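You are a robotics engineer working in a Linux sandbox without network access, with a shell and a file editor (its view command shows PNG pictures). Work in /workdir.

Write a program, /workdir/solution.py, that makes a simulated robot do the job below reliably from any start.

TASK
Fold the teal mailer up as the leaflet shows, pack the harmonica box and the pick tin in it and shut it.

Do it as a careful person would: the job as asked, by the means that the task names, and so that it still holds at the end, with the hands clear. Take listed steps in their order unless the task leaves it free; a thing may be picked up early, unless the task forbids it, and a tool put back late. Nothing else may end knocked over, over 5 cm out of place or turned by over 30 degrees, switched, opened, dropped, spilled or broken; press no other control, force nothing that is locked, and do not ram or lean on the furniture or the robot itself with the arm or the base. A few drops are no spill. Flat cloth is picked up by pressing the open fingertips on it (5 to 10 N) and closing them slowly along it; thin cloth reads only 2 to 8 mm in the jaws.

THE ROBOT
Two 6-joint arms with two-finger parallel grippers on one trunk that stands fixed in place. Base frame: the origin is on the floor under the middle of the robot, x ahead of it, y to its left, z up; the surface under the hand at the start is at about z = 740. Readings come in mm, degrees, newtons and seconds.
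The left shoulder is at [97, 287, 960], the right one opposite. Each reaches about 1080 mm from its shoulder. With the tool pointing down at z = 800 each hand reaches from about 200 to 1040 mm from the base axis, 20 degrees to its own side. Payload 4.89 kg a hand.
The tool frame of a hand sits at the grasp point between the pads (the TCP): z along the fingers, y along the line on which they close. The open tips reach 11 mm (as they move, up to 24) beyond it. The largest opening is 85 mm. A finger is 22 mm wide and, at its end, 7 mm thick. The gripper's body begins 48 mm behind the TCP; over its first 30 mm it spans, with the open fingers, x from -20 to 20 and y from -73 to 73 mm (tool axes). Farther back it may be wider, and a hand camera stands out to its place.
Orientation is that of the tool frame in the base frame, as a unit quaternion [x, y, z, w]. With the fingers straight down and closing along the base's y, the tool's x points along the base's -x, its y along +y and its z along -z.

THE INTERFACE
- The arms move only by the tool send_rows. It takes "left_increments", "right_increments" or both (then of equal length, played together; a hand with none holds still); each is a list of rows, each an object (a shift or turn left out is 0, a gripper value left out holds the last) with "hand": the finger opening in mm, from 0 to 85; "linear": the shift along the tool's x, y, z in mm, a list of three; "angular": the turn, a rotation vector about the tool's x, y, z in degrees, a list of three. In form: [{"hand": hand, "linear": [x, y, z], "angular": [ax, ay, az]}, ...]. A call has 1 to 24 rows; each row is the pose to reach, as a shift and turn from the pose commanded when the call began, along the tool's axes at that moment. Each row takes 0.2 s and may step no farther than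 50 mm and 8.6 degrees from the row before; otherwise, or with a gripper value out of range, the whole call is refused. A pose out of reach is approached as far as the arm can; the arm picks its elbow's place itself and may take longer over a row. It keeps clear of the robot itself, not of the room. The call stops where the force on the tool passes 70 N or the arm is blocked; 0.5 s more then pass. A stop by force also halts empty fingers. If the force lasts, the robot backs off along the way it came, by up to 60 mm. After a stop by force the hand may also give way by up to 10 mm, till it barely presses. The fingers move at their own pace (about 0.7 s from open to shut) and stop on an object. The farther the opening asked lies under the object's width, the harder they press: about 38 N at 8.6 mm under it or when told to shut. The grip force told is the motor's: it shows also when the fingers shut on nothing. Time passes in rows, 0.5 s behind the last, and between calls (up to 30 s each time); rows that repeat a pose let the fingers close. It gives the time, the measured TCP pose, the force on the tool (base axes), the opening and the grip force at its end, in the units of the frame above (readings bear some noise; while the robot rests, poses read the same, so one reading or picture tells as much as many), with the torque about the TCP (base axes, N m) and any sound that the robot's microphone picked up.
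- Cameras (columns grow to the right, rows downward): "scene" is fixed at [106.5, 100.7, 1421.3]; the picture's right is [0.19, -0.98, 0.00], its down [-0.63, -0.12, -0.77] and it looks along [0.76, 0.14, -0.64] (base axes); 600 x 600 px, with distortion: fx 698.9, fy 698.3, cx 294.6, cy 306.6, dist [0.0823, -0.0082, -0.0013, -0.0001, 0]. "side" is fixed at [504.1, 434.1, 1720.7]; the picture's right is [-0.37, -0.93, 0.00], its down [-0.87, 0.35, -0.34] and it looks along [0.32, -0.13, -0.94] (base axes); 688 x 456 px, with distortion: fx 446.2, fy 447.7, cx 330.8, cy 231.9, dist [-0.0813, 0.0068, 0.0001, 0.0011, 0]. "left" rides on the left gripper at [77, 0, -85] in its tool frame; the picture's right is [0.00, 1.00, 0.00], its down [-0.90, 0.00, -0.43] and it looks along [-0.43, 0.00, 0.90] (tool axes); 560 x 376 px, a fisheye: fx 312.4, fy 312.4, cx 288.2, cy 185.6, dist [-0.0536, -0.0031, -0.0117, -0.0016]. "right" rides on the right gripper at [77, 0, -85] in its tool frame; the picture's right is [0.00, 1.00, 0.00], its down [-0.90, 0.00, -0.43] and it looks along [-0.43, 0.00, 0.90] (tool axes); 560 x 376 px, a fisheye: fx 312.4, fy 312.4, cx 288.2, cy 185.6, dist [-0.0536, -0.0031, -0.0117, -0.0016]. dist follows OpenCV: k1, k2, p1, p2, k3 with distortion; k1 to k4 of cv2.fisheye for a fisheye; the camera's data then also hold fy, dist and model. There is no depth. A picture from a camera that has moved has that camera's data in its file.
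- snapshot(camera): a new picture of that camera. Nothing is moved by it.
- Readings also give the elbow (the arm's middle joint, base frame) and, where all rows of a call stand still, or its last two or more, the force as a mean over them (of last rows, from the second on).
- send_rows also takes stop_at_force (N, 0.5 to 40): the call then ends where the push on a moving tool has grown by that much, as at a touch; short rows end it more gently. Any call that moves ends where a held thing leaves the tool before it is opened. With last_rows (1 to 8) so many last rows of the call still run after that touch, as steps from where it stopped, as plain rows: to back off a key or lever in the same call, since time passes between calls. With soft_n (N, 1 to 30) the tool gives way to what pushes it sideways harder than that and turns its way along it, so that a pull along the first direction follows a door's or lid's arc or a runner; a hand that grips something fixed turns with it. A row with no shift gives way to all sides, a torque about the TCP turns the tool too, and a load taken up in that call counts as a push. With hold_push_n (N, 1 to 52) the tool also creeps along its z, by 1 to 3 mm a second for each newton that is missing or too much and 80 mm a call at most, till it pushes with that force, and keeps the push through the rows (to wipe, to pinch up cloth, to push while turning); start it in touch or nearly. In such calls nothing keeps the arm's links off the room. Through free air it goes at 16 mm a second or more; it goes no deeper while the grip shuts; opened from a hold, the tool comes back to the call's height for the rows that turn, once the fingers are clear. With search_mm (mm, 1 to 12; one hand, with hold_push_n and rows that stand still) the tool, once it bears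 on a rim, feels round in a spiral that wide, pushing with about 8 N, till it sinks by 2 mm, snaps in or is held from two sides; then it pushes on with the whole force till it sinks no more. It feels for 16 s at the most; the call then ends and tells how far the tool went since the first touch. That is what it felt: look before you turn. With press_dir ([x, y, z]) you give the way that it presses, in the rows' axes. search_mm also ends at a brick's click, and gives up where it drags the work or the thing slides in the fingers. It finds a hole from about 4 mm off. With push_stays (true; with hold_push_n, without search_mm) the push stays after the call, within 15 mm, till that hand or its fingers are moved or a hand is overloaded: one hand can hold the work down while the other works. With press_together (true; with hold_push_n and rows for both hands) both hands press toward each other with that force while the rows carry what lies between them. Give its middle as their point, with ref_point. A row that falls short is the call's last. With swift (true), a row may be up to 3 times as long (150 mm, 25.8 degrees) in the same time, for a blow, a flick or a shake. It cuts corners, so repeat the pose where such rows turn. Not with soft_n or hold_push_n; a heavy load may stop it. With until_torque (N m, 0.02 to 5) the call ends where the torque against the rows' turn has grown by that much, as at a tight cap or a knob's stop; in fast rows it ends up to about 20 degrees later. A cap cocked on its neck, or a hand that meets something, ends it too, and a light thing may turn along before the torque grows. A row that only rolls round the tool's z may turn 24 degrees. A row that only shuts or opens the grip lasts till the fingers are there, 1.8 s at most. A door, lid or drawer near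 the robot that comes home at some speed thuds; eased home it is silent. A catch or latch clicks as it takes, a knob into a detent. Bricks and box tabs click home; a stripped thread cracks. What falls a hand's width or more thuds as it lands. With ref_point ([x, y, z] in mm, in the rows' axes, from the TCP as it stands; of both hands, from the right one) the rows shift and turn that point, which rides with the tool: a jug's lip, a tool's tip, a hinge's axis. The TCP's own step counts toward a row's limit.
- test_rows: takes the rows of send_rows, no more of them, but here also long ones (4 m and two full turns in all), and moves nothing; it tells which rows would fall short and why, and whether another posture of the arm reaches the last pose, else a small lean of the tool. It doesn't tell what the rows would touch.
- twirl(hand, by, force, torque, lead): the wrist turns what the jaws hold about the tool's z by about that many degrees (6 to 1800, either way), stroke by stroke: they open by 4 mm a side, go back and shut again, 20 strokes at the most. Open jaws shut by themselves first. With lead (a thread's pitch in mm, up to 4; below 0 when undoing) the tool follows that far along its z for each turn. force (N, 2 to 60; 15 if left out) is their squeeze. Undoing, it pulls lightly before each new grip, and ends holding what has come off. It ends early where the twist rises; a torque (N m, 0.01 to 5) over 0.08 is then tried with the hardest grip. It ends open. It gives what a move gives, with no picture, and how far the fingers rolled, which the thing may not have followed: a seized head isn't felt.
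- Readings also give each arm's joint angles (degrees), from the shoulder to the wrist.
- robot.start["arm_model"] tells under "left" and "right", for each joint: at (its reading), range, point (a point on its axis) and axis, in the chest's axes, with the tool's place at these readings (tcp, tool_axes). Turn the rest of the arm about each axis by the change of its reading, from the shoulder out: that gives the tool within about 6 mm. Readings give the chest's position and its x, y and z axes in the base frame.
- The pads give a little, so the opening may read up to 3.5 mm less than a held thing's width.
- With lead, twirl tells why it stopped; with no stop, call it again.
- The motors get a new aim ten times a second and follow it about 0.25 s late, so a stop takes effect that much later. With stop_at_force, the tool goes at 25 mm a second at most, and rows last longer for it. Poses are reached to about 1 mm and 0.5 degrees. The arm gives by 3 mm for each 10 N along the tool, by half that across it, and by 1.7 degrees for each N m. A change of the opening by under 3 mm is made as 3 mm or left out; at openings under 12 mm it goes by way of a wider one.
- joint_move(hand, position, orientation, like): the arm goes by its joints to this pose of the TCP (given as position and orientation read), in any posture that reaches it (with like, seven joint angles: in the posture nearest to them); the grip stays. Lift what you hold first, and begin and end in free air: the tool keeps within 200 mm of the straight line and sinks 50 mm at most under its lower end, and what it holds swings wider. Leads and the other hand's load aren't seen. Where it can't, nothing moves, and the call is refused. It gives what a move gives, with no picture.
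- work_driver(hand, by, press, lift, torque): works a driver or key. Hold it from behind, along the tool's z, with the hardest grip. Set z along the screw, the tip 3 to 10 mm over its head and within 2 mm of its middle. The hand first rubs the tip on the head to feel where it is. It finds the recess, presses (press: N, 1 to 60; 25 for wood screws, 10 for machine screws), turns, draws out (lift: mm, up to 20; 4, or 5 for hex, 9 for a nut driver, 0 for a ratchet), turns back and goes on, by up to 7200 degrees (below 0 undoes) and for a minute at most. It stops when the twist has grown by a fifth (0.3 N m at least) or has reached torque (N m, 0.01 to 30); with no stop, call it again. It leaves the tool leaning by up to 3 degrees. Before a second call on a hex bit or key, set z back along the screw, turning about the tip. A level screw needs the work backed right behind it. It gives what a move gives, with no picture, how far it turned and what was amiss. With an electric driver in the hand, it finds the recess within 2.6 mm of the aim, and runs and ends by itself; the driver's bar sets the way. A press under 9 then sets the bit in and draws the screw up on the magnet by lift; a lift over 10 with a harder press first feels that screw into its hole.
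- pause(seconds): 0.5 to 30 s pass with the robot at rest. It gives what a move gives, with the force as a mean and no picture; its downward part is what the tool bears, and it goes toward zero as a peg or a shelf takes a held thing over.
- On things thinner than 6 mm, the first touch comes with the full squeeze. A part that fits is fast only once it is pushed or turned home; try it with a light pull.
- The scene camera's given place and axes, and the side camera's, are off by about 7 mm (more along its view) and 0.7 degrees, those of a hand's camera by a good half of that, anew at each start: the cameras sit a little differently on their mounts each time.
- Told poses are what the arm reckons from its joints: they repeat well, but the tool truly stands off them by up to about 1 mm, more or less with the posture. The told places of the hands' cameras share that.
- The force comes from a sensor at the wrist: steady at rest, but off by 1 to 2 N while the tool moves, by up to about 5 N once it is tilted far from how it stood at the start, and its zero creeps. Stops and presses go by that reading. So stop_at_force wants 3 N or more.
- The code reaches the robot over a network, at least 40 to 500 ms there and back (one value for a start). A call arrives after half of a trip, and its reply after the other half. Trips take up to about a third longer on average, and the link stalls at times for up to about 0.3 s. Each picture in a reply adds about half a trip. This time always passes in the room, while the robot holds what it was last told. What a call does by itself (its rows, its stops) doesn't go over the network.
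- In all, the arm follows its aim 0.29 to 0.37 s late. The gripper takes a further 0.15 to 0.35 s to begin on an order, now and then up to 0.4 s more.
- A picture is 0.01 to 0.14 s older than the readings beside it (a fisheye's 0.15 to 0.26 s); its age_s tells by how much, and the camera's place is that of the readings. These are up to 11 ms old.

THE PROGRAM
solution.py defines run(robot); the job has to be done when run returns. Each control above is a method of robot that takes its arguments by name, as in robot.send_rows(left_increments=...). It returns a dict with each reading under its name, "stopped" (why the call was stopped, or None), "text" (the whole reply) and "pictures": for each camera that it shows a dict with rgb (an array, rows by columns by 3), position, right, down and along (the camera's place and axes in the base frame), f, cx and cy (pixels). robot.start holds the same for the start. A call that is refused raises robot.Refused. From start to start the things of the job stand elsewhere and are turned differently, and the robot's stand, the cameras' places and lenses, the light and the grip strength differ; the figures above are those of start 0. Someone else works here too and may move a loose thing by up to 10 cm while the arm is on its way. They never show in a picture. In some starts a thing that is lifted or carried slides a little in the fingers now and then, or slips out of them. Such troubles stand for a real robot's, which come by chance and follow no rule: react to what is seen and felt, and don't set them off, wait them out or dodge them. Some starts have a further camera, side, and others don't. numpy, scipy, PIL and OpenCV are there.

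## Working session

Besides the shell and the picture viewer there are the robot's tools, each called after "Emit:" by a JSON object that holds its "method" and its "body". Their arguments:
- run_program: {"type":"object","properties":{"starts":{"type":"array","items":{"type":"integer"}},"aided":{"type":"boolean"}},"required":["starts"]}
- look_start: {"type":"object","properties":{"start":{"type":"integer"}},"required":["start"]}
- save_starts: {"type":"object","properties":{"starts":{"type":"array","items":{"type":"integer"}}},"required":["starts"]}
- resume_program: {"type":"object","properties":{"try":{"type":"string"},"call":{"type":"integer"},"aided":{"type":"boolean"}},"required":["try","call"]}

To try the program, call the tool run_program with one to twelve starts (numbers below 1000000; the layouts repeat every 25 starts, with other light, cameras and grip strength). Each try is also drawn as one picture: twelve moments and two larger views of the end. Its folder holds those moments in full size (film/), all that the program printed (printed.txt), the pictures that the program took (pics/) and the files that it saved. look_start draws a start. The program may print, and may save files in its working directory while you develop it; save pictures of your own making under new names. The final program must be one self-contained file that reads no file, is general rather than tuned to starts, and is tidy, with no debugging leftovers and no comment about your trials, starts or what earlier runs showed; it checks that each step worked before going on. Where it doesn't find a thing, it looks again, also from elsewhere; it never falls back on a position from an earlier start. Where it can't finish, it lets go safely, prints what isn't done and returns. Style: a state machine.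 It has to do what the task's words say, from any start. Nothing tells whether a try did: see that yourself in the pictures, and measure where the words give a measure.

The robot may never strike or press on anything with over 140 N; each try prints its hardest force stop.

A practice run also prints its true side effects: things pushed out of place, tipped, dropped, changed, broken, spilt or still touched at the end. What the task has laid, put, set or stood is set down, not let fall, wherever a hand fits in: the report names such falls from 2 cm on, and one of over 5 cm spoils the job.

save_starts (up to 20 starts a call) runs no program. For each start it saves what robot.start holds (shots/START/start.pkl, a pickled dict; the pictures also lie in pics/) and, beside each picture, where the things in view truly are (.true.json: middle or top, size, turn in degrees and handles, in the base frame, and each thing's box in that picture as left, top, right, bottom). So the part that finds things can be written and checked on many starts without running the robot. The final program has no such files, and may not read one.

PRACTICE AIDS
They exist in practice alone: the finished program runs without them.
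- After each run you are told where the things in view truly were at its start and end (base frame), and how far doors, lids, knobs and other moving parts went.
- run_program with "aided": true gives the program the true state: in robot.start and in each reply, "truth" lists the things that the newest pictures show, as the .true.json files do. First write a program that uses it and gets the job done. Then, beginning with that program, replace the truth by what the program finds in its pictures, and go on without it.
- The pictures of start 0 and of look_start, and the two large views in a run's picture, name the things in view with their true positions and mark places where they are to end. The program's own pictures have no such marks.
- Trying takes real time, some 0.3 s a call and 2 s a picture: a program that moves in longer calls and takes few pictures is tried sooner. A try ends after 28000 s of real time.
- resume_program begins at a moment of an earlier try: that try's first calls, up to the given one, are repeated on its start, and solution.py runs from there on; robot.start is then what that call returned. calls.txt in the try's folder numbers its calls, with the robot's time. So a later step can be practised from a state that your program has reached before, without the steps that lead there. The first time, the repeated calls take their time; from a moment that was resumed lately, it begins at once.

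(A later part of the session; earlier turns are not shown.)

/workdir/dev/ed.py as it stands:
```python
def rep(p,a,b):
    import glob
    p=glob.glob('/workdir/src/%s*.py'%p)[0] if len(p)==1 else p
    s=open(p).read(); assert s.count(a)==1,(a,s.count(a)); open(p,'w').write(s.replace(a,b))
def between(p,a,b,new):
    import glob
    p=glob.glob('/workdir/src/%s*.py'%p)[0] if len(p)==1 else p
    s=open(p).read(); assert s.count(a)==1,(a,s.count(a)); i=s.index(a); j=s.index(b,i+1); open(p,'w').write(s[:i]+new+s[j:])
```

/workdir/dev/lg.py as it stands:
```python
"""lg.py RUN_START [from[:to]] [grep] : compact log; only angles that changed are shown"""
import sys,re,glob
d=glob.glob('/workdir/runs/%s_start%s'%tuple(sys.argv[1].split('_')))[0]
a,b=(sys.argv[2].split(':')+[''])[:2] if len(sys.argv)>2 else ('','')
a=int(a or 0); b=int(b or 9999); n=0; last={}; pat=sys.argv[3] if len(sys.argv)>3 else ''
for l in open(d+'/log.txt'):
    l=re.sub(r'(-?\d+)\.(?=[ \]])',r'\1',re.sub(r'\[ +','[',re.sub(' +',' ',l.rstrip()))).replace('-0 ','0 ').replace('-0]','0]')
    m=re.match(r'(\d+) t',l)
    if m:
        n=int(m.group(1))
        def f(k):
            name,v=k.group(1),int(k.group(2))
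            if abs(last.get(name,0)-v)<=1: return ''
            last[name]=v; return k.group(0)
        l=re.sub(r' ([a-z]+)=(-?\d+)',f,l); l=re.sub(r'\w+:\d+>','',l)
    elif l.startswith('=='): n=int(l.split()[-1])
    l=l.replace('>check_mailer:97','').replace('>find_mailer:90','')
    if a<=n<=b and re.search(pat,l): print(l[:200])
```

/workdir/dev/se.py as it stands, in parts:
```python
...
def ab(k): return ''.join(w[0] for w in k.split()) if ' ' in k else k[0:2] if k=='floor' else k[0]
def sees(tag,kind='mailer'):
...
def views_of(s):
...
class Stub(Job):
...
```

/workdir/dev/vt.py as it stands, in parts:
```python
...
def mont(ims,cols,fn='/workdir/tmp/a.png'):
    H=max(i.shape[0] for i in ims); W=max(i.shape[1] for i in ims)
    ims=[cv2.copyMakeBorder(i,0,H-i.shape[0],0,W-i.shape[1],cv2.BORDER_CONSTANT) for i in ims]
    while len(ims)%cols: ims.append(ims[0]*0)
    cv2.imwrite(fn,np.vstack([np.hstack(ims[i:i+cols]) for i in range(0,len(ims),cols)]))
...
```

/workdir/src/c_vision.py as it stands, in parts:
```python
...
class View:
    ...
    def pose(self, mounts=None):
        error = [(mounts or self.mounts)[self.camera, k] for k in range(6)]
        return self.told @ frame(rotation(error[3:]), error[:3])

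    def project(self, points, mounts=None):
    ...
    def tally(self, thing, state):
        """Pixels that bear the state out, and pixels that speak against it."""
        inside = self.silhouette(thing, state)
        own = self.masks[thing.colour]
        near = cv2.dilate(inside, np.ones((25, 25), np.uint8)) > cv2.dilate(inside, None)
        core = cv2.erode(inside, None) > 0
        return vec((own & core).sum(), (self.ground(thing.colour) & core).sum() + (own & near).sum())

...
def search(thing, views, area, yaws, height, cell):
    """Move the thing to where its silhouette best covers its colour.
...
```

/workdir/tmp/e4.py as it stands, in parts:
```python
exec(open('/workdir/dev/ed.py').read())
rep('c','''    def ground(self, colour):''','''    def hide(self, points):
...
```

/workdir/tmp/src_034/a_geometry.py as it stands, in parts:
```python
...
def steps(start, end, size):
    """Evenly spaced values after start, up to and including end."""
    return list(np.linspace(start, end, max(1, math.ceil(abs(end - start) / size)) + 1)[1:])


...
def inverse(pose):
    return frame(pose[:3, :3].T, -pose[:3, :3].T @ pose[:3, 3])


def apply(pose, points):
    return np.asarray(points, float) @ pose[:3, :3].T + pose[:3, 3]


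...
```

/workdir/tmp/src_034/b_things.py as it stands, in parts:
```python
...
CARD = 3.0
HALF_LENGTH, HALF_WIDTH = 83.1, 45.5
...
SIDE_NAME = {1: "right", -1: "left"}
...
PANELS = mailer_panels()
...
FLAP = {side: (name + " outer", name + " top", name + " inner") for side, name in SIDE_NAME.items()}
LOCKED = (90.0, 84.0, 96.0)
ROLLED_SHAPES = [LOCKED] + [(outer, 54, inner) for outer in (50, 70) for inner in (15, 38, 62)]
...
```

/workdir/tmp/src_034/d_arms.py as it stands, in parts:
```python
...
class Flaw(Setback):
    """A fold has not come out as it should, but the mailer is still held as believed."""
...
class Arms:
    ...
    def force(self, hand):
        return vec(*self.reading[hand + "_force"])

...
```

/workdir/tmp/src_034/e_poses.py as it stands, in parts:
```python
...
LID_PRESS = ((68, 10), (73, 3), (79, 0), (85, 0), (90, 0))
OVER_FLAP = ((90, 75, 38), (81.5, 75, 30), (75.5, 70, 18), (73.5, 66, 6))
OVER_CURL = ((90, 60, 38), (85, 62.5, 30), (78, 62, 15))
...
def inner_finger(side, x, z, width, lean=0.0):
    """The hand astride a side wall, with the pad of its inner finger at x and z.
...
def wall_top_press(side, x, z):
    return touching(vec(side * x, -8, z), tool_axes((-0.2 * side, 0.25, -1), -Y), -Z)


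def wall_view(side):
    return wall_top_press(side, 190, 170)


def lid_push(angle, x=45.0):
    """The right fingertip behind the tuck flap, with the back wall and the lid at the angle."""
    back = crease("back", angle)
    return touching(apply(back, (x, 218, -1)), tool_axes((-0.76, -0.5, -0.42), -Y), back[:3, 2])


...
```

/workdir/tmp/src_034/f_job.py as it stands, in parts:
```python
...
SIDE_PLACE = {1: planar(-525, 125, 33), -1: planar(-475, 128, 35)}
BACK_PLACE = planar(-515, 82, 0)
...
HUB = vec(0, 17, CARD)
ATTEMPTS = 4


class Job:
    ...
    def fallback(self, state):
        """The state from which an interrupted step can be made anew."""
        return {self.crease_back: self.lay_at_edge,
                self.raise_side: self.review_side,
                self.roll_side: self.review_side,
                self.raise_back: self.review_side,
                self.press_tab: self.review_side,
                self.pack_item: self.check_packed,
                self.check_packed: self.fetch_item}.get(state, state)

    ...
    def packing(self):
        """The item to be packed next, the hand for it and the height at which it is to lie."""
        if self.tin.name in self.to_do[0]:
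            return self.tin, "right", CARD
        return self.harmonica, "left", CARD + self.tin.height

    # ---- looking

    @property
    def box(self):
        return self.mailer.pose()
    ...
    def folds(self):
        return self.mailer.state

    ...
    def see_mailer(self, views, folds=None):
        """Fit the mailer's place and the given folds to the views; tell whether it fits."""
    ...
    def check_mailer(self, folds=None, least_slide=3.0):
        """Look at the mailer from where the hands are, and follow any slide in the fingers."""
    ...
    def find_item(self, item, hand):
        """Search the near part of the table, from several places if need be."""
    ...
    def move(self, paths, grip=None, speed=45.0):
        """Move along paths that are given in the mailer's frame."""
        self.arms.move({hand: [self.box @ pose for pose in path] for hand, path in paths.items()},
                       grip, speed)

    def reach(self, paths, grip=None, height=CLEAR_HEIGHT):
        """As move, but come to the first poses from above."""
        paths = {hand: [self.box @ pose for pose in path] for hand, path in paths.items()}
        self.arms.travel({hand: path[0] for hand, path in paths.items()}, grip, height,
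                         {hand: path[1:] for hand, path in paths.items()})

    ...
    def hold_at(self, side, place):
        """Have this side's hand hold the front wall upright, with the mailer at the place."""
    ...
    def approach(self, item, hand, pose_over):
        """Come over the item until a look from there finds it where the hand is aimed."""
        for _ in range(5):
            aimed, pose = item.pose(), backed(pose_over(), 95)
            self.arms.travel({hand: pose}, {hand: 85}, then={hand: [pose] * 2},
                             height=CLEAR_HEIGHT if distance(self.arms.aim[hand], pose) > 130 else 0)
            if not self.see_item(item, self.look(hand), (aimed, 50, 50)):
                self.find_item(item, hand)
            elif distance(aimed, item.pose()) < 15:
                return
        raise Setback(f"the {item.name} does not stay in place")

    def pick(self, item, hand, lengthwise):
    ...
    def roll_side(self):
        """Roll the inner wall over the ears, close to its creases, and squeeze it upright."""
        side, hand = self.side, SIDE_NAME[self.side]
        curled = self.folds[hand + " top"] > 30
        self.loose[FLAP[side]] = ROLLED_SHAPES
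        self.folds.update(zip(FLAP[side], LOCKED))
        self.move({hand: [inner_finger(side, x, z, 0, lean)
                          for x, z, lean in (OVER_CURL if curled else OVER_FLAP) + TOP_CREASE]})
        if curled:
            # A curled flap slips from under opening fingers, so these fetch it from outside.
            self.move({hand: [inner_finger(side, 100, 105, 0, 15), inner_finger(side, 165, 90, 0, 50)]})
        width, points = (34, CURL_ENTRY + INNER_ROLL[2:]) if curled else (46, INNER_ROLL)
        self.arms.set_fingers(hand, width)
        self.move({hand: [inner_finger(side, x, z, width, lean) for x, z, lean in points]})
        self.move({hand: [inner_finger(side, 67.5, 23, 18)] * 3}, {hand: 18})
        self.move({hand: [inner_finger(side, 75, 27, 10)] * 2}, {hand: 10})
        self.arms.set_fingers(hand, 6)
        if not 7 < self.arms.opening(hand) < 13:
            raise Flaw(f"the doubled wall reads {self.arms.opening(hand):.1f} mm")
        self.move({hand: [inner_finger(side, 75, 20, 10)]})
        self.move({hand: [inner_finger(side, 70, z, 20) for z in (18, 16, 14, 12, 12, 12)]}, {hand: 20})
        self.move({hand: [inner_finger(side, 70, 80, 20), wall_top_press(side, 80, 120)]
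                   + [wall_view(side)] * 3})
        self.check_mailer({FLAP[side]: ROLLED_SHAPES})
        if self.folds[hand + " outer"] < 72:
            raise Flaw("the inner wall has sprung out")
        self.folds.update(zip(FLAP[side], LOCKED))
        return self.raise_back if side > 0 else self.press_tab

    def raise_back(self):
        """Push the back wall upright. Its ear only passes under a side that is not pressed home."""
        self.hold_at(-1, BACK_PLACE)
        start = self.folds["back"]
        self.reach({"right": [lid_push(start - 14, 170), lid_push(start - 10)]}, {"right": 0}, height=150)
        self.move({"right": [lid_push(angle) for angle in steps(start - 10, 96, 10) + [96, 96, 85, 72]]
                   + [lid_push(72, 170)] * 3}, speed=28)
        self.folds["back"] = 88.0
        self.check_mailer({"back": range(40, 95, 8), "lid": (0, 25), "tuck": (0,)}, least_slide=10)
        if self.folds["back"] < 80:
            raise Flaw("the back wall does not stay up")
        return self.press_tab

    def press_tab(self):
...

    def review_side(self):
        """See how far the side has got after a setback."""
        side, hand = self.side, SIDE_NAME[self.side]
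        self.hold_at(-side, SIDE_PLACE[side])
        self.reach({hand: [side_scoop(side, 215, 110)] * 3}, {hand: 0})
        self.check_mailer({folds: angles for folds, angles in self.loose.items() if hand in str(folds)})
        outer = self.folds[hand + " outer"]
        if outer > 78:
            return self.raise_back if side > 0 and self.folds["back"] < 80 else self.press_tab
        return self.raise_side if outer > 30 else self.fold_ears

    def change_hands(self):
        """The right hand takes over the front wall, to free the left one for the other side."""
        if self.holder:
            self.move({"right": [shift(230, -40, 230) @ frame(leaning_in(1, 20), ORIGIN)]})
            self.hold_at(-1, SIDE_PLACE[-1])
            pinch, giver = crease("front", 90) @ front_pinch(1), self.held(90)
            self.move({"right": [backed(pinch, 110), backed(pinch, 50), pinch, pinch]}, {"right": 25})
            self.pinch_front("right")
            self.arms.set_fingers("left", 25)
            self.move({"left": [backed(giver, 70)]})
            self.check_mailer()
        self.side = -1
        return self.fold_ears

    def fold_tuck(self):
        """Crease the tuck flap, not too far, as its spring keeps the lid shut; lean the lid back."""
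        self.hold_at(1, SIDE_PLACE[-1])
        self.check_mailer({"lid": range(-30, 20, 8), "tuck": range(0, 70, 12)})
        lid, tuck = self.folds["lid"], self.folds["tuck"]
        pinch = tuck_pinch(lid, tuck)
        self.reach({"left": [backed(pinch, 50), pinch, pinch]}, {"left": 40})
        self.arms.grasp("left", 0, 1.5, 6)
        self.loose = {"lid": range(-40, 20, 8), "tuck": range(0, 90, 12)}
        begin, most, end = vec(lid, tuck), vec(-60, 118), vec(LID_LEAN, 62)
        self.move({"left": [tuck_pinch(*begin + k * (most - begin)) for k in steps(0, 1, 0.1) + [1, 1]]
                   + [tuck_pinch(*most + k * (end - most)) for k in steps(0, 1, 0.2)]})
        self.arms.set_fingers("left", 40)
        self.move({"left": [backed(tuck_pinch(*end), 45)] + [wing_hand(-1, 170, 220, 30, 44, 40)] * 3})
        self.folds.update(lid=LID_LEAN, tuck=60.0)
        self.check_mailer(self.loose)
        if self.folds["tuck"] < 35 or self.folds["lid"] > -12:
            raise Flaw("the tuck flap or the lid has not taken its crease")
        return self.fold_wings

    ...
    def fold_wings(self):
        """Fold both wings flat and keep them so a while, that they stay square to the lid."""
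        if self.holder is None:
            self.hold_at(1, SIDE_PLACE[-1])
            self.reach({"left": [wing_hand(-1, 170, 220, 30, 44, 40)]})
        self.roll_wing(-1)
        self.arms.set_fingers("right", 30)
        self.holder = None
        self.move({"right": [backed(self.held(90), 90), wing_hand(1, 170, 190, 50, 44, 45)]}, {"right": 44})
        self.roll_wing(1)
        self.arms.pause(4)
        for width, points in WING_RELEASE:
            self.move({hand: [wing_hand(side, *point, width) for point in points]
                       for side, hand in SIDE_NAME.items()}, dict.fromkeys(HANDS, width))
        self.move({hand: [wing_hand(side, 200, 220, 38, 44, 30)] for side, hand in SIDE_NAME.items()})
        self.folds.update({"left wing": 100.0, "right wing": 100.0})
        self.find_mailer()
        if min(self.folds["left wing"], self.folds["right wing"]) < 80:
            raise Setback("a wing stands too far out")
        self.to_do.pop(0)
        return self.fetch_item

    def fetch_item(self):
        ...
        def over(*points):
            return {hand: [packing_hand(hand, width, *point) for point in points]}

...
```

```bash
cd /workdir; for t in 142 248 263 134; do echo "### $t"; python3 dev/lg.py 039_$t 0:999 "press_tab|SETBACK" | grep -B8 -m1 -A1 "tab has not\|not as exp" | cut -c1-150; done
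```

```text
### 142
!! SETBACK the back wall does not stay up
!! SETBACK the back wall does not stay up
== press_tab side 1 call 132
133 t228 press_tab:459 box[3 1 2] y0 t0 L[1 -1 4] R[-1 0 0] w2.9/0.0
134 t231 press_tab:462 box[3 1 2] y0 t0 L[1 -1 3] R[0 -1 -1] w2.9/0.0 rt=95 ri=85
135 t234 press_tab:466 box[3 1 2] y0 t0 L[0 -1 4] R[0 0 -1] w2.9/0.0
 see press_tab:467>check_mailer:119 True 1.00 err[-0.8 -1.1] y-0.8 moved 4.3 ro=70/90 rt=54/95 ri=38/85 0.2s
!! SETBACK the tab has not caught
== press_tab side 1 call 147
### 248
!! SETBACK the back wall does not stay up
== press_tab side 1 call 113
114 t231 press_tab:459 box[2 1 2] y0 t0 L[2 -1 9] R[-1 -1 0] w2.8/0.0
115 t235 press_tab:462 box[2 2 2] y0 t0 L[2 0 8] R[0 -1 -1] w2.8/0.0 rt=87 ri=92
116 t238 press_tab:466 box[2 1 2] y0 t0 L[3 1 7] R[-1 -1 -1] w2.8/0.0
 see press_tab:467>check_mailer:119 True 1.00 err[-2 -1.7] y-1.7 moved 4.4 ro=70/90 rt=54/87 ri=38/92 0.3s
!! SETBACK the tab has not caught
== press_tab side 1 call 128
### 263
!! SETBACK the back wall does not stay up
!! SETBACK the back wall does not stay up
!! SETBACK the back wall does not stay up
== press_tab side 1 call 167
168 t321 press_tab:459 box[1 1 2] y0 t0 L[-1 0 7] R[-1 1 -1] w2.8/0.0
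169 t324 press_tab:462 box[1 0 2] y0 t0 L[0 0 7] R[-1 1 -1] w2.8/0.0 rt=95 ri=85
170 t327 press_tab:466 box[2 1 2] y0 t0 L[-1 -1 6] R[-1 1 -1] w2.8/0.0
 see press_tab:467>check_mailer:119 True 1.00 err[-1 -3.4] y-1.6 moved 4.8 ro=70/90 rt=54/95 ri=38/85 0.2s
!! SETBACK the tab has not caught
== press_tab side 1 call 182
### 134
== press_tab side 1 call 94
95 t180 press_tab:459 box[0 1 2] y0 t0 L[0 0 2] R[1 0 -2] w2.9/0.0
96 t184 press_tab:462 box[0 1 2] y0 t0 L[-1 0 1] R[1 0 -2] w2.9/0.0 rt=94 ri=85
97 t186 press_tab:466 box[0 0 2] y0 t0 L[-1 -1 2] R[0 0 -2] w2.9/0.0
 see press_tab:467>check_mailer:119 False 0.98 err[0.2 0.7] y0.0 moved 0.0 ro=90/90 rt=84/94 ri=96/85 0.6s
!! SETBACK the mailer is not as expected
== press_tab side 1 call 117
```

```bash
cd /workdir; cat > tmp/s6.py <<'E'
# mailer sighting: overlay and masks
exec(open('/workdir/dev/se.py').read())
ims=[]
for a in sys.argv[1:]:
    tag,c=a.split(':')
    s=[s for s in sees(tag) if int(s['pics'][0][:3])>=int(c)][0]
    V=views_of(s); j=Stub({'floor':0,**s['after']})
    for v in V:
        im=over(v,j.mailer,1); p=v.project(apply(j.box,(0,30,40)))
        if v.camera=='scene':
            x,y=np.clip(p,(150,100),(450,500)).astype(int); im=cv2.resize(im[y-100:y+100,x-150:x+150],(560,376))
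        ims.append(im)
    j=Stub(s['before']); ok=j.see_mailer(V,s['folds']); print(a,ok,{ab(k):round(j.folds[k]) for k in PANELS})
    for key,ch in (s['folds'] or {}).items():
        if isinstance(key,tuple):
            for c in ch: print(c,[v.tally(j.mailer,{**s['before'],**dict(zip(key,c))}).astype(int).tolist() for v in V])
mont(ims,3)
E
python3 tmp/s6.py 039_142:136 039_134:98
```

```text
039_142:136 True {'fl': 0, 'f': 90, 'b': 88, 'l': 8, 't': 1, 'rfe': 88, 'rbe': 88, 'rw': 0, 'ro': 90, 'rt': 84, 'ri': 96, 'lfe': 0, 'lbe': 0, 'lw': 0, 'lo': 0, 'lt': 0, 'li': 0}
(90.0, 84.0, 96.0) [[3863, 240], [90188, 381], [27599, 559]]
(50, 54, 15) [[3862, 637], [90160, 382], [27822, 3098]]
(50, 54, 38) [[3862, 457], [90160, 382], [27822, 2919]]
(50, 54, 62) [[3862, 396], [90196, 378], [27752, 2769]]
(70, 54, 15) [[3863, 496], [90160, 382], [27759, 783]]
(70, 54, 38) [[3863, 391], [90255, 378], [27745, 769]]
(70, 54, 62) [[3863, 389], [90184, 379], [27680, 732]]
039_134:98 False {'fl': 0, 'f': 90, 'b': 87, 'l': 7, 't': 0, 'rfe': 88, 'rbe': 88, 'rw': 0, 'ro': 90, 'rt': 84, 'ri': 96, 'lfe': 0, 'lbe': 0, 'lw': 0, 'lo': 0, 'lt': 0, 'li': 0}
(90.0, 84.0, 96.0) [[0, 21434], [82439, 1634], [28699, 263]]
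(50, 54, 15) [[0, 23493], [82439, 1631], [28747, 3121]]
(50, 54, 38) [[0, 23454], [82439, 1631], [28747, 2930]]
(50, 54, 62) [[0, 23316], [82439, 1631], [28700, 2745]]
(70, 54, 15) [[0, 22224], [82439, 1631], [28747, 556]]
(70, 54, 38) [[0, 22188], [82469, 1631], [28737, 534]]
(70, 54, 62) [[0, 22151], [82439, 1631], [28698, 490]]
```

View /workdir/tmp/a.png

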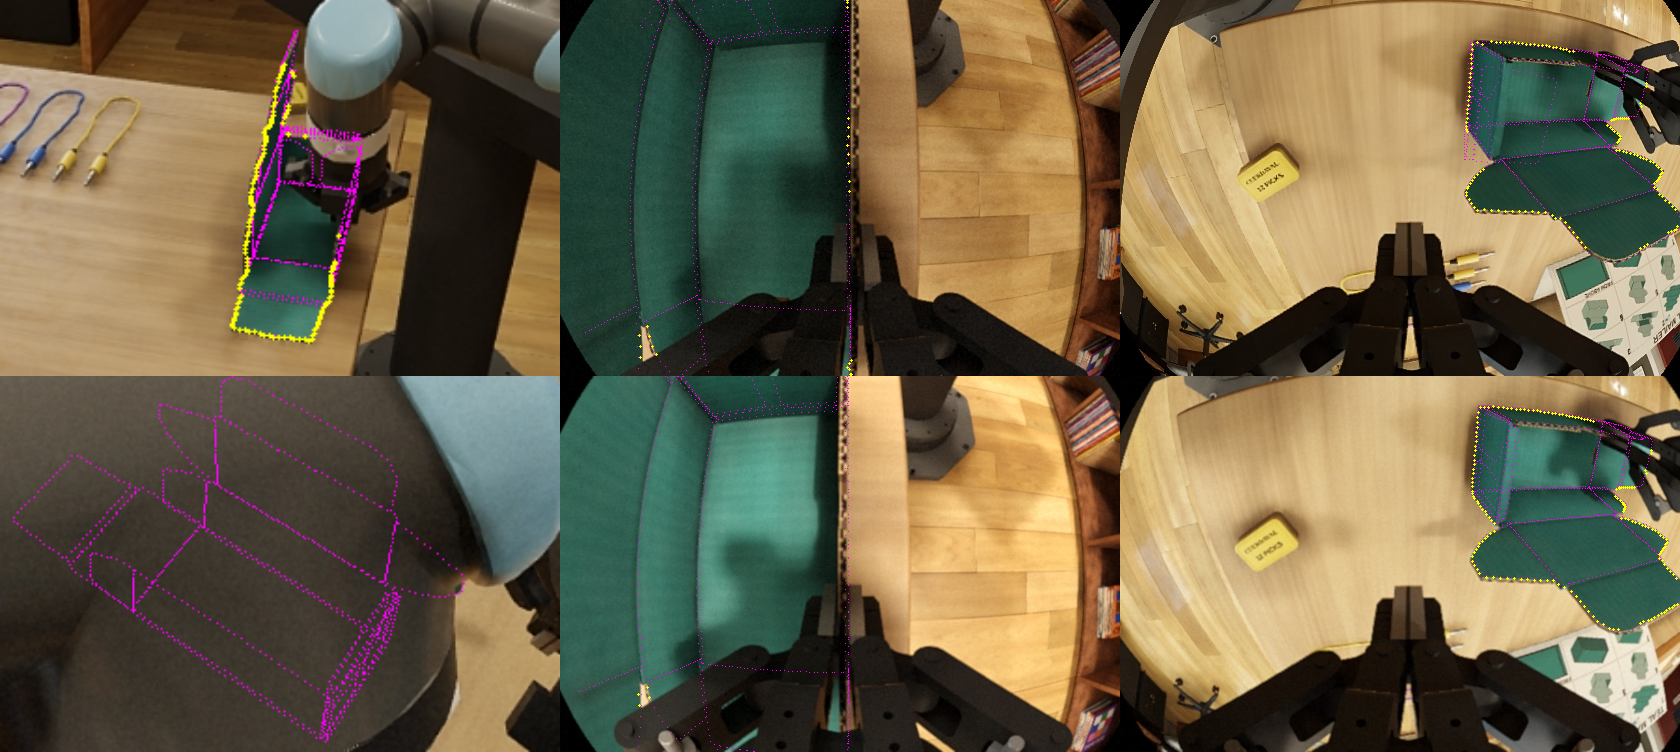

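```bash
cd /workdir; python3 dev/lg.py 039_124 56:104 | cut -c1-170; grep -n -A14 "def press_tab" tmp/src_030/f_job.py
```

```text
56 t114 fold_ears:382 box[2 1 1] y1 t0 L[-4 -1 6] R[0 0 -1] w2.8/0.0 b=42 rbe=55
57 t116 fold_ears:382 box[3 2 1] y1 t0 L[-3 -1 7] R[0 0 -1] w2.8/0.0
 see fold_ears:385>check_mailer:119 True 0.98 err[3.2 0.4] y0.1 moved 1.3 rfe=88/90 rbe=66/55 0.3s
== raise_side side 1 call 60
61 t120 raise_side:403 box[4 2 2] y0 t0 L[-1 -2 2] R[0 1 -1] w2.8/0.0 f=48 b=40
62 t124 raise_side:405 box[4 2 2] y0 t0 L[0 -2 4] R[1 1 -1] w3.2/0.0 f=59 b=37 rbe=89 ro=90 rt=6 ri=5
63 t126 raise_side:407 box[3 2 1] y0 t0 L[-3 0 7] R[1 0 -1] w3.2/0.0 f=89
 see raise_side:409>check_mailer:119 True 0.98 err[3.5 -0.3] y-0.6 moved 2.1 ro=94/90 0.3s
== roll_side side 1 call 66
67 t132 roll_side:420 box[4 1 1] y0 t0 L[-1 0 7] R[0 0 0] w3.2/0.0 rbe=78 ro=77 rt=74 ri=21
68 t134 roll_side:426 box[4 1 1] y0 t0 L[-1 -1 8] R[1 0 0] w3.2/45.6 rt=76
69 t136 roll_side:427 box[3 2 1] y0 t0 L[-2 -2 3] R[1 -1 9] w3.2/46.0 rfe=93 rbe=74 ro=72 rt=89 stopped in row 6 (right hand): the force on the tool passed
!! SETBACK a move ended early (stopped in row 6 (right hand): the force on the tool passed its limit at 80 N (the readings are from after the stop); the commanded pose is
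70 t137 let_go:210 box[3 2 1] y0 t0 L[-1 -1 -1] R[2 -2 10] w22.8/46.0
71 t140 let_go:210 box[1 17 2] y-8 t0 L[-2 -1 0] R[1 0 0] w22.8/65.6 f=60 rfe=90 rt=81 ri=25
72 t142 let_go:217 box[-1 18 1] y-9 t0 L[-1 -1 -2] R[0 0 0] w22.8/65.6 f=52 rbe=72 ro=69 rt=83
73 t144 let_go:217 box[-1 18 2] y-9 t0 L[-1 -1 -2] R[0 0 -1] w22.8/66.0 rbe=55 ro=50 rt=52 ri=17
== review_side side 1 call 73
74 t148 hover:84 box[-1 18 2] y-9 t0 L[1 0 -1] R[0 -1 0] w85.2/85.2
 see hold_at:183>find_mailer:112 True 0.98 err[2.9 1.4] y0.4 moved 17.8 f=0/-999 b=37/37 f=52/52 ro=50/50 ro=50/50 rt=55/52 ri=14/17 0.7s
78 t156 hold_at:185 box[3 1 2] y0 t0 L[-2 -1 -2] R[1 0 0] w36.0/85.2
79 t158 pinch_front:175 box[2 1 1] y0 t0 L[-1 0 0] R[1 0 0] w3.2/85.2
80 t162 hold_at:195 box[12 -16 1] y9 t0 L[-3 -1 3] R[0 0 0] w3.2/85.2 f=90
 see hold_at:198>check_mailer:119 True 0.99 err[2.2 -0.4] y-0.1 moved 0.5 b=38/38 0.2s
84 t169 review_side:479 box[2 0 2] y0 t0 L[-1 -2 4] R[1 1 -1] w3.2/0.0
 see review_side:480>check_mailer:119 True 0.99 err[2.9 -0.5] y-0.8 moved 0.9 ro=53/50 ro=53/50 rt=53/52 ri=13/17 0.4s
== raise_side side 1 call 87
88 t175 raise_side:397 box[1 0 2] y0 t0 L[-2 -2 4] R[2 1 -2] w2.8/0.0 rbe=90 ro=90
 see raise_side:409>check_mailer:119 True 0.98 err[4.2 -1.8] y-1.0 moved 3.5 ro=91/90 0.3s
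== roll_side side 1 call 91
92 t181 roll_side:420 box[-6 4 5] y3 t2 L[-31 -4 2] R[29 3 -1] w3.6/0.0 rfe=158 rbe=92 ro=92
93 t183 roll_side:424 box[4 1 4] y0 t2 L[-4 -3 7] R[0 0 -2] w2.8/0.0 rfe=90 rbe=56 ro=52
94 t185 roll_side:426 box[4 0 4] y0 t2 L[-3 0 5] R[0 0 -1] w2.8/34.0
95 t188 roll_side:427 box[2 -1 1] y0 t0 L[-5 -3 3] R[6 0 6] w2.8/35.6 rbe=90 ro=90 rt=100 ri=48
96 t190 roll_side:428 box[3 0 2] y0 t0 L[-5 -2 2] R[5 -1 -1] w2.8/22.0 rbe=88 rt=90 ri=74
97 t191 roll_side:429 box[3 1 3] y0 t1 L[-7 -2 3] R[6 1 -3] w2.8/11.6 rt=70 ri=108
98 t192 roll_side:430 box[3 1 3] y0 t1 L[-7 -2 2] R[6 1 -4] w2.8/9.2 ri=110
99 t194 roll_side:433 box[2 0 1] y0 t0 L[-7 -2 1] R[8 0 6] w2.8/9.2 rbe=90
100 t196 roll_side:434 box[4 0 2] y0 t0 L[-1 -1 2] R[1 0 0] w2.8/19.6 rt=78 ri=102
101 t199 roll_side:435 box[4 0 2] y0 t0 L[-1 -2 2] R[0 0 -1] w2.8/19.6
 see roll_side:437>check_mailer:119 True 0.99 err[3.6 -1.6] y-1.2 moved 1.6 ro=88/90 rt=84/79 ri=96/100 0.3s
== raise_back side 1 call 104
408:    def press_tab(self):
409-        """Press on the doubled wall until its tab has clicked into the floor."""
410-        side, hand = self.side, SIDE_NAME[self.side]
411-        self.reach({hand: [wall_top_press(side, 74)] * 2}, {hand: 0}, height=0)
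412-        for z in (55, 51, 47):
413-            self.move({hand: [wall_top_press(side, z)] * 3 + [wall_top_press(side, 75)]}, speed=12)
414-            if self.arms.clicked:
415-                break
416-        self.move({hand: [wall_top_press(side, 120)] + [shift(side * 110, 0, 0) @ wall_top_press(side, 170)] * 3})
417-        self.check_mailer({FLAP[side]: ROLLED_SHAPES})
418-        if self.folds[hand + " outer"] < (70 if self.arms.clicked else 82):
419-            raise Flaw("the tab has not caught")
420-        self.folds.update(zip(FLAP[side], LOCKED))
421-        self.arms.clicked = False
422-        self.loose = {"back": range(25, 95, 8), "front": (45, 70, 90)} if side > 0 else {}
```

```bash
cd /workdir; cat > tmp/xe.py <<'E'
# x error of belief vs picture at the check before each roll
import re,glob,numpy as np
out=[]
for d in sorted(glob.glob('/workdir/runs/03*_start*')):
    try: L=open(d+'/log.txt').read().split('\n')
    except: continue
    side=1; pic=None
    for i,l in enumerate(L):
        if l.startswith('== roll_side'):
            side=int(l.split()[3]); s=L[i-1]
            m=re.search(r'err\[ *(\S+) +(\S+?) *\]',s); b=re.search(r'box\[ *(\S+) +(\S+)',L[i+1]); p=re.search(r'box\[ *(\S+) +(\S+)',L[i-2])
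            if m and b and p:
                ang=[re.findall(r' ([lr][oti])=(-?\d+)',x) for x in L[i+1:i+4]]; n='r' if side>0 else 'l'
                a=[dict(x) for x in ang]
                print(d.split('/')[-1][:3],d.split('start')[-1].ljust(4),'%2d'%side,'out err: before %4.1f pic %4.1f after %4.1f'%(side*float(p.group(1)),side*float(m.group(1)),side*float(b.group(1))),'|',' / '.join('%s,%s,%s'%(x.get(n+'o','-'),x.get(n+'t','-'),x.get(n+'i','-')) for x in a))
E
python3 tmp/xe.py
```

```text
030 0     1 out err: before  0.0 pic  1.8 after -2.0 | 88,74,- / 90,77,4 / 90,100,51
030 0    -1 out err: before  0.0 pic -0.6 after  1.0 | 89,69,- / 90,76,4 / 90,99,49
030 15    1 out err: before -0.0 pic -0.2 after -2.0 | 86,72,- / 90,74,3 / 90,99,50
030 15   -1 out err: before -1.0 pic -0.1 after  0.0 | 90,71,3 / 90,77,4 / 90,99,49
030 17    1 out err: before -1.0 pic  0.7 after -1.0 | 89,58,16 / 90,64,19 / 88,78,73
030 17    1 out err: before -0.0 pic  2.4 after -1.0 | 59,56,56 / 52,51,57 / 52,51,57
030 17   -1 out err: before  2.0 pic  0.9 after  2.0 | 90,74,- / 90,78,4 / 90,99,49
030 23    1 out err: before  0.0 pic  1.0 after -1.0 | 88,71,- / 90,75,4 / 90,100,49
030 23   -1 out err: before  0.0 pic -0.5 after  1.0 | 89,71,3 / 90,77,4 / 90,99,50
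030 29    1 out err: before  0.0 pic  2.6 after -1.0 | 88,78,- / 90,79,4 / 90,100,50
030 29   -1 out err: before -1.0 pic -1.0 after -1.0 | 90,68,- / 90,76,4 / 90,99,51
030 35    1 out err: before  3.0 pic  2.8 after  2.0 | 88,74,3 / 90,77,4 / 90,100,48
030 35   -1 out err: before -3.0 pic -0.6 after -3.0 | 89,65,- / 90,75,4 / 90,99,53
030 6     1 out err: before  0.0 pic -0.2 after -1.0 | 88,74,- / 90,76,4 / 90,100,49
030 6    -1 out err: before -1.0 pic -0.5 after -1.0 | 89,73,3 / 90,77,4 / 90,99,50
030 8     1 out err: before -0.0 pic  1.7 after -1.0 | 87,74,- / 90,76,4 / 90,100,51
030 8    -1 out err: before  1.0 pic -0.3 after  1.0 | 89,72,- / 90,77,4 / 90,99,49
031 101   1 out err: before  1.0 pic  1.2 after -0.0 | 87,73,- / 90,75,4 / 90,100,49
031 101  -1 out err: before -0.0 pic -1.3 after -0.0 | 88,71,3 / 90,76,4 / 90,99,50
031 103   1 out err: before -0.0 pic  2.1 after -1.0 | 88,74,- / 90,77,4 / 90,100,50
031 103  -1 out err: before  1.0 pic -0.9 after  0.0 | 89,74,3 / 90,78,4 / 90,99,50
031 105   1 out err: before -1.0 pic  2.6 after -2.0 | 87,73,- / 90,76,3 / 90,100,52
031 105  -1 out err: before  1.0 pic  0.1 after  1.0 | 89,73,3 / 90,77,4 / 90,99,50
031 107   1 out err: before  1.0 pic  2.6 after -1.0 | 88,72,- / 90,75,4 / 90,100,49
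031 107  -1 out err: before  1.0 pic -1.2 after  1.0 | 90,69,3 / 90,76,4 / 90,99,49
031 109   1 out err: before  5.0 pic  3.5 after  5.0 | 77,74,24 / 78,74,24 / 78,92,12
031 109   1 out err: before  0.0 pic  2.7 after -4.0 | 92,81,8 / 52,53,8 / 52,53,8
031 109  -1 out err: before -4.0 pic -1.6 after -4.0 | 90,69,- / 90,77,4 / 90,99,54
031 111   1 out err: before -0.0 pic  1.0 after -1.0 | 87,73,- / 90,76,3 / 90,100,51
031 111  -1 out err: before  0.0 pic -0.8 after  0.0 | 89,72,3 / 90,77,4 / 90,99,49
031 112   1 out err: before -2.0 pic  1.7 after  1.0 | 88,76,- / 90,78,4 / 90,100,48
031 112  -1 out err: before -3.0 pic -0.6 after -3.0 | 90,66,- / 90,75,4 / 90,99,52
031 114   1 out err: before  2.0 pic  1.2 after  1.0 | 87,74,- / 90,76,4 / 90,100,48
031 114  -1 out err: before -2.0 pic -1.3 after -2.0 | 89,70,- / 90,77,4 / 90,99,53
031 116   1 out err: before -1.0 pic  0.8 after -1.0 | 87,73,- / 90,76,3 / 90,100,50
031 118   1 out err: before -0.0 pic  1.1 after -2.0 | 87,73,- / 90,76,3 / 90,100,51
031 118  -1 out err: before  1.0 pic -0.9 after  1.0 | 88,73,3 / 90,77,4 / 90,99,50
031 119   1 out err: before -1.0 pic  2.4 after -2.0 | 87,72,- / 90,76,3 / 90,100,51
031 119  -1 out err: before -1.0 pic -1.9 after -1.0 | 89,70,3 / 90,76,4 / 90,99,51
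031 120   1 out err: before -2.0 pic  0.2 after -2.0 | 87,72,- / 90,75,3 / 90,99,51
031 120  -1 out err: before  1.0 pic  0.3 after  1.0 | 80,73,22 / 83,72,21 / 90,99,50
033 122   1 out err: before -1.0 pic -0.0 after -2.0 | 87,74,- / 90,76,4 / 89,98,52
033 127   1 out err: before -3.0 pic -0.5 after -3.0 | 87,70,- / 89,75,4 / 89,98,52
033 133   1 out err: before -1.0 pic  0.7 after -2.0 | 87,72,- / 89,75,4 / 89,98,51
033 137   1 out err: before  0.0 pic  1.3 after -1.0 | 88,75,- / 90,77,4 / 89,98,51
033 141   1 out err: before  0.0 pic  1.4 after -1.0 | 87,71,- / 89,77,4 / 89,98,51
033 142   1 out err: before -0.0 pic  2.4 after -1.0 | 87,73,- / 89,76,4 / 89,98,51
039 124   1 out err: before  3.0 pic  3.5 after  4.0 | 77,74,21 / 76,76,22 / 72,89,20
039 124   1 out err: before  1.0 pic  4.2 after -6.0 | 92,52,17 / 52,52,16 / 52,52,16
039 124  -1 out err: before -3.0 pic -2.3 after -3.0 | 90,69,- / 90,77,4 / 89,98,53
039 127   1 out err: before -3.0 pic -0.3 after -4.0 | 86,71,- / 90,75,4 / 89,98,52
039 127  -1 out err: before  2.0 pic  1.3 after  3.0 | 80,71,25 / 80,70,24 / 84,-,125
039 127  -1 out err: before  2.0 pic  1.2 after -2.0 | 91,54,65 / 52,34,65 / 52,34,65
039 127  -1 out err: before  3.0 pic  2.5 after -3.0 | 91,67,54 / 52,36,54 / 52,36,54
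039 127  -1 out err: before  2.0 pic  2.2 after -3.0 | 91,69,54 / 52,37,54 / 52,37,54
039 134   1 out err: before  0.0 pic  1.2 after -1.0 | 88,73,- / 89,77,4 / 89,98,51
039 134  -1 out err: before -2.0 pic -1.6 after -2.0 | 90,69,- / 90,76,4 / 89,98,52
039 137   1 out err: before  0.0 pic  0.9 after -1.0 | 87,75,- / 89,78,4 / 89,98,52
039 137  -1 out err: before -3.0 pic -2.2 after -3.0 | 89,70,- / 90,77,4 / 89,98,55
039 142   1 out err: before -1.0 pic  2.1 after  1.0 | 88,74,3 / 89,77,4 / 89,98,48
039 142  -1 out err: before -3.0 pic -2.7 after -3.0 | 89,65,- / 90,76,4 / 89,98,54
039 248   1 out err: before -1.0 pic  2.3 after  1.0 | 87,75,3 / 89,77,4 / 89,99,49
039 248  -1 out err: before -1.0 pic -0.6 after -1.0 | 90,68,- / 90,77,4 / 89,98,52
039 257   1 out err: before -0.0 pic  1.9 after -1.0 | 86,74,- / 89,76,4 / 89,98,51
039 257  -1 out err: before  2.0 pic -0.7 after  2.0 | 90,69,- / 90,76,4 / 89,98,49
039 263   1 out err: before  1.0 pic  2.1 after  1.0 | 87,74,3 / 89,78,4 / 89,99,50
039 263  -1 out err: before -2.0 pic -2.1 after -1.0 | 89,66,- / 90,76,4 / 89,98,53
```

```bash
cd /workdir
python3 - <<'E'
exec(open('/workdir/dev/ed.py').read())
between('e',"OVER_FLAP =","CURL_ENTRY","""OVER_FLAP = ((90, 72.5, 38), (82.5, 72.5, 30), (78, 68.5, 18), (76.5, 65.5, 6))
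OVER_CURL = ((90, 62, 38), (88, 66, 38), (84, 68, 36), (81, 67.5, 22), (78.5, 64, 8))
TOP_CREASE = ((76.3, 58, -3), *[(76.3, 51, -5)] * 6, (76.3, 62, 0), (77, 67.5, 0))
""")
rep('e',"""def wall_view(side):
    return wall_top_press(side, 190, 170)
""","""def wall_view(side):
    \"\"\"From straight above, a side wall that leans out shows against the table.\"\"\"
    return wall_top_press(side, 88, 160)
""")
between('f',"""        self.move({hand: [inner_finger(side, 75, 20, 10)]})""","    def review_side(self):",'''        for z in (20, 17, 14, 11):
            self.move({hand: [inner_finger(side, 75, z, 10)]})
            if self.arms.clicked or self.arms.force(hand)[2] > 25:
                break
        self.move({hand: [inner_finger(side, 70, z - 3, 20)] * 6}, {hand: 20})
        self.move({hand: [inner_finger(side, 70, 80, 20), wall_top_press(side, 80, 120)]
                   + [wall_view(side)] * 3})
        self.check_mailer({FLAP[side]: ROLLED_SHAPES})
        if self.folds[hand + " outer"] < 78:
            raise Flaw("the inner wall has sprung out")
        self.folds.update(zip(FLAP[side], LOCKED))
        return self.press_tab

    def press_tab(self):
        """Press on the doubled wall until its tab has clicked into the floor.

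        While the back wall is down, a press on the top's inner edge leaves room for the back ear.
        """
        side, hand = self.side, SIDE_NAME[self.side]
        early = self.folds["back"] < 80
        if early and self.arms.clicked:
            return self.raise_back
        places = (79,) if early else (83.5, 81)
        self.move({hand: [wall_view(side)] + [wall_top_press(side, places[0], z) for z in (120, 74, 74)]},
                  {hand: 0})
        for depth in (55, 51, 47):
            self.move({hand: [wall_top_press(side, x, z) for x in places
                              for z in (72, depth, depth, depth, 72)]}, speed=12)
            if self.arms.clicked:
                break
        self.move({hand: [wall_top_press(side, 80, 120)] + [wall_view(side)] * 3})
        self.check_mailer({FLAP[side]: ROLLED_SHAPES})
        if self.folds[hand + " outer"] < (65 if self.arms.clicked else 82):
            raise Flaw("the tab has not caught")
        self.folds.update(zip(FLAP[side], LOCKED))
        if early:
            return self.raise_back
        self.loose = {"back": range(25, 95, 8), "front": (45, 70, 90)} if side > 0 else {}
        return self.change_hands if side > 0 else self.fold_tuck

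    def raise_back(self):
        """Push the back wall upright, so that its ear slides into the doubled wall."""
        self.hold_at(-1, BACK_PLACE)
        start = self.folds["back"]
        self.reach({"right": [lid_push(start - 14, 170), lid_push(start - 10)]}, {"right": 0}, height=150)
        self.move({"right": [lid_push(angle) for angle in steps(start - 10, 96, 10) + [96, 96, 85, 72]]
                   + [lid_push(72, 170)] * 3}, speed=28)
        self.folds["back"] = 88.0
        self.check_mailer({"back": range(40, 95, 8), "lid": (0, 25), "tuck": (0,)}, least_slide=10)
        if self.folds["back"] < 82:
            raise Flaw("the back wall does not stay up")
        return self.press_tab

''')
rep('f',"""            return self.raise_back if side > 0 and self.folds["back"] < 80 else self.press_tab
""","""            return self.press_tab
""")
rep('f',"""                self.raise_back: self.review_side,
""","""                self.raise_back: self.press_tab,
""")
rep('f',"""        self.side = -1
""","""        self.side, self.arms.clicked = -1, False
""")
rep('f',"""        self.hold_at(1, SIDE_PLACE[-1])
        self.check_mailer({"lid": range(-30, 20, 8)""","""        self.hold_at(1, SIDE_PLACE[-1])
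        self.reach({"left": [wall_top_press(-1, 190, 170)] * 3}, height=0)
        self.check_mailer({"lid": range(-30, 20, 8)""")
E
grep -n "early\|< 80\|< 82" src/f_job.py
```

```text
452:        early = self.folds["back"] < 80
453:        if early and self.arms.clicked:
455:        places = (79,) if early else (83.5, 81)
468:        if early:
482:        if self.folds["back"] < 82:
559:        if min(self.folds["left wing"], self.folds["right wing"]) < 80:
```

```bash
cd /workdir; python3 - <<'E'
exec(open('/workdir/dev/ed.py').read())
rep('f','''early = self.folds["back"] < 80''','''early = side > 0 and self.folds["back"] < BACK_UP''')
rep('f','''if self.folds["back"] < 82:''','''if self.folds["back"] < BACK_UP:''')
rep('f','''ATTEMPTS = 4
''','''BACK_UP = 82
ATTEMPTS = 4
''')
rep('f',"""                self.raise_back: self.press_tab,
                self.press_tab: self.review_side,
""","""                self.press_tab: self.review_side,
                self.raise_back: self.review_side,
""")
rep('f',"""        self.side, self.arms.clicked = -1, False
""","""        self.side = -1
""")
rep('f',"""        self.loose[FLAP[side]] = ROLLED_SHAPES
""","""        self.loose[FLAP[side]], self.arms.clicked = ROLLED_SHAPES, False
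""")
rep('f',"""        if outer > 78:
""","""        if outer > 78 and self.folds[hand + " inner"] > 75:
""")
rep('f',"""[wall_top_press(-1, 190, 170)] * 3}, height=0)""","""[wall_top_press(-1, 190, 170)] * 3})""")
rep('f',"""        return self.harmonica, "left", CARD + self.tin.height
""","""        return self.harmonica, "left", CARD + self.tin.height

    def after_packing(self):
        self.to_do.pop(0)
        return self.fetch_item if "packing" in self.to_do[0] else self.shut_lid
""")
rep('f',"""        self.to_do.pop(0)
        return self.fetch_item if item is self.tin else self.shut_lid
""","""        return self.after_packing()
""")
rep('f',"""            self.find_item(item, hand)
            if np.linalg.norm(from_shoulder""","""            self.find_item(item, hand)
            x, y, _ = apply(inverse(self.box), item.pose()[:3, 3])
            if abs(x) < HALF_LENGTH and abs(y) < HALF_WIDTH:
                return self.after_packing()
            if np.linalg.norm(from_shoulder""")
E
cat dev/build.py; python3 dev/mk.py 127 2>&1 | tail -30
```

```text
"""build.py final | dev [stop=STATE] [resume=runs/NNN_startS:CALL]"""
import sys,glob,re,base64,os
parts=[open(f).read() for f in sorted(glob.glob('/workdir/src/*.py'))]
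src=''.join(parts)
def dev(args):
    job=parts[-1]; states=re.findall(r'    def (\w+)\(self\):',job[job.index('# ---- states'):])
    s=src+open('/workdir/dev/shim.py').read()+'\n_STATES=%r\n_JOB_LINE=%d\n_SHIM_LINE=%d\n'%(states,''.join(parts[:-1]).count('\n'),src.count('\n'))
    for a in args:
        k,v=a.split('=')
        if k=='stop': s+='STOP_AT=%r\n'%(v if ',' not in v else (v.split(',')[0],int(v.split(',')[1])),)
        if k=='fine': s+='FINE=%r\n'%v
        if k=='attempts': s+='ATTEMPTS=%s\n'%v
        if k=='resume':
            d,c=v.split(':'); s+='RESUME.append((%d,%r))\n'%(int(c),base64.b64encode(open('/workdir/%s/state_%03d.pkl'%(d,int(c)),'rb').read()))
    return s
if __name__=='__main__':
    s=src if sys.argv[1]=='final' else dev(sys.argv[2:]); compile(s,'solution.py','exec'); open('/workdir/solution.py','w').write(s); print(sys.argv[1],s.count('\n'),'lines')
Traceback (most recent call last):
  File "/workdir/dev/mk.py", line 88, in <module>
    for n in sys.argv[1].split(','): report(int(n),'v' in sys.argv,only=only[0].split(',') if only else None)
                                     ~~~~~~^^^^^^^^^^^^^^^^^^^^^^^^^^^^^^^^^^^^^^^^^^^^^^^^^^^^^^^^^^^^^^^^^^
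  File "/workdir/dev/mk.py", line 64, in report
    g,m,tags,edge,th=simulate(n,hook); H=lib0.HANDS
                     ~~~~~~~~^^^^^^^^
  File "/workdir/dev/mk.py", line 15, in simulate
    m=mock.Mock(n); Job=g['Job']; tags=[]
  File "/workdir/dev/mock.py", line 8, in __init__
    s.start=pickle.load(open(f'/workdir/shots/{n}/start.pkl','rb'))
                        ~~~~^^^^^^^^^^^^^^^^^^^^^^^^^^^^^^^^^^^^^^
FileNotFoundError: [Errno 2] No such file or directory: '/workdir/shots/127/start.pkl'
```

```bash
cd /workdir; python3 dev/mk.py 2 2>&1 | tail -40 | cut -c1-220
```

```text
The mailer is packed and shut.
start 2 edge 164 clock 341 calls 127
```

```bash
cd /workdir; python3 dev/build.py dev stop=fold_tuck resume=runs/039_start127:138 fine=roll_side attempts=1
```

```text
dev 1534 lines
```

Emit:
{"method": "resume_program", "body": {"try": "039_start127", "call": 138, "aided": true}}

```text
start 127: the program ran to its end; ended at 319 s after 74 calls; force stops 0; side effects: mo mailer front is still touched; picture: runs/040_start127/film.png
truly, at the start (base frame, mm): teal mailer middle [767.0, 331.0, 741.0], turned -128.0 degrees; harmonica box middle [1040.0, 521.0, 750.0], turned 9.0 degrees; teal mailer inside top [770.0, 329.0, 743.0], turned -128.0 degrees; pick tin middle [592.0, 90.0, 748.0], turned 23.0 degrees; yellow patch plug middle [654.0, -68.0, 747.0], turned -43.0 degrees; yellow patch plug middle [682.0, -96.0, 747.0], turned -43.0 degrees; yellow patch lead middle [581.0, -169.0, 743.0]; blue patch plug middle [710.0, -124.0, 747.0], turned -43.0 degrees; teal mailer right inner wall middle [655.0, 189.0, 741.0], turned to -0.0 degrees (shut 90.0, open 0.0); blue patch plug middle [739.0, -152.0, 747.0], turned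 -43.0 degrees; teal mailer front wall middle [707.0, 378.0, 741.0], turned to 0.0 degrees (shut 90.0, open 0.0); teal mailer right wall top middle [676.0, 215.0, 741.0], turned to -0.0 degrees (shut 90.0, open 0.0); blue patch lead middle [637.0, -225.0, 743.0]; teal mailer left front ear middle [770.0, 456.0, 741.0], turned to -0.0 degrees (shut 90.0, open 0.0); teal mailer right front ear middle [647.0, 299.0, 741.0], turned to -0.0 degrees (shut 90.0, open 0.0); purple patch plug middle [767.0, -181.0, 747.0], turned -43.0 degrees
truly, at the end (base frame, mm): teal mailer middle [542.0, 132.0, 742.0], turned -100.0 degrees; harmonica box middle [1040.0, 521.0, 750.0], turned 9.0 degrees; teal mailer inside top [546.0, 131.0, 743.0], turned -100.0 degrees; pick tin middle [378.0, -65.0, 748.0], turned 70.0 degrees; teal mailer right front ear middle [503.0, 58.0, 770.0], turned to 89.4 degrees (shut 90.0, open 0.0); teal mailer front wall middle [498.0, 140.0, 772.0], turned to 89.9 degrees (shut 90.0, open 0.0); teal mailer right wall top middle [528.0, 53.0, 803.0], turned to 90.5 degrees (shut 90.0, open 0.0); teal mailer right inner wall middle [529.0, 57.0, 773.0], turned to 88.8 degrees (shut 90.0, open 0.0); teal mailer right outer wall middle [528.0, 50.0, 772.0], turned to 89.5 degrees (shut 90.0, open 0.0); teal mailer right back ear middle [554.0, 49.0, 771.0], turned to 89.3 degrees (shut 90.0, open 0.0); teal mailer tuck flap middle [577.0, 126.0, 917.0], turned to 1.4 degrees (shut 90.0, open 0.0); teal mailer left lid wing middle [601.0, 217.0, 846.0], turned to 0.0 degrees (shut 90.0, open 0.0); teal mailer back wall middle [588.0, 124.0, 772.0], turned to 89.4 degrees (shut 90.0, open 0.0); teal mailer lid middle [584.0, 125.0, 846.0], turned to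 5.8 degrees (shut 90.0, open 0.0); teal mailer right lid wing middle [568.0, 32.0, 846.0], turned to -1.3 degrees (shut 90.0, open 0.0); teal mailer left wall top middle [557.0, 211.0, 803.0], turned to 88.3 degrees (shut 90.0, open 0.0)
truly, parts that move: teal mailer right inner wall turns from 90 (shut) to 0 (open) degrees: -0 at the start, -0 to 108.9 on the way, 88.8 at the end; teal mailer front wall turns from 90 (shut) to 0 (open) degrees: 0 at the start, -0.1 to 90 on the way, 89.9 at the end; teal mailer right wall top turns from 90 (shut) to 0 (open) degrees: -0 at the start, -0 to 98.5 on the way, 90.5 at the end; teal mailer left front ear turns from 90 (shut) to 0 (open) degrees: -0 at the start, -0 to 90.2 on the way, 89.4 at the end; teal mailer right front ear turns from 90 (shut) to 0 (open) degrees: -0 at the start, -0 to 89.4 on the way, 89.4 at the end; teal mailer back wall turns from 90 (shut) to 0 (open) degrees: -0 at the start, -0 to 89.4 on the way, 89.4 at the end; teal mailer right back ear turns from 90 (shut) to 0 (open) degrees: 0 at the start, 0 to 89.4 on the way, 89.3 at the end; teal mailer lid turns from 90 (shut) to 0 (open) degrees: -0 at the start, -0.4 to 6 on the way, 5.8 at the end
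Not done: folding the mailer, packing the pick tin, packing the harmonica box, shutting the lid
t=0 f=90 b=89 l=6 t=1 lfe=89 lbe=89 lw=0 lo=90 lt=88 li=91 rfe=89 rbe=89 rw=-1 ro=90 rt=90 ri=89
```

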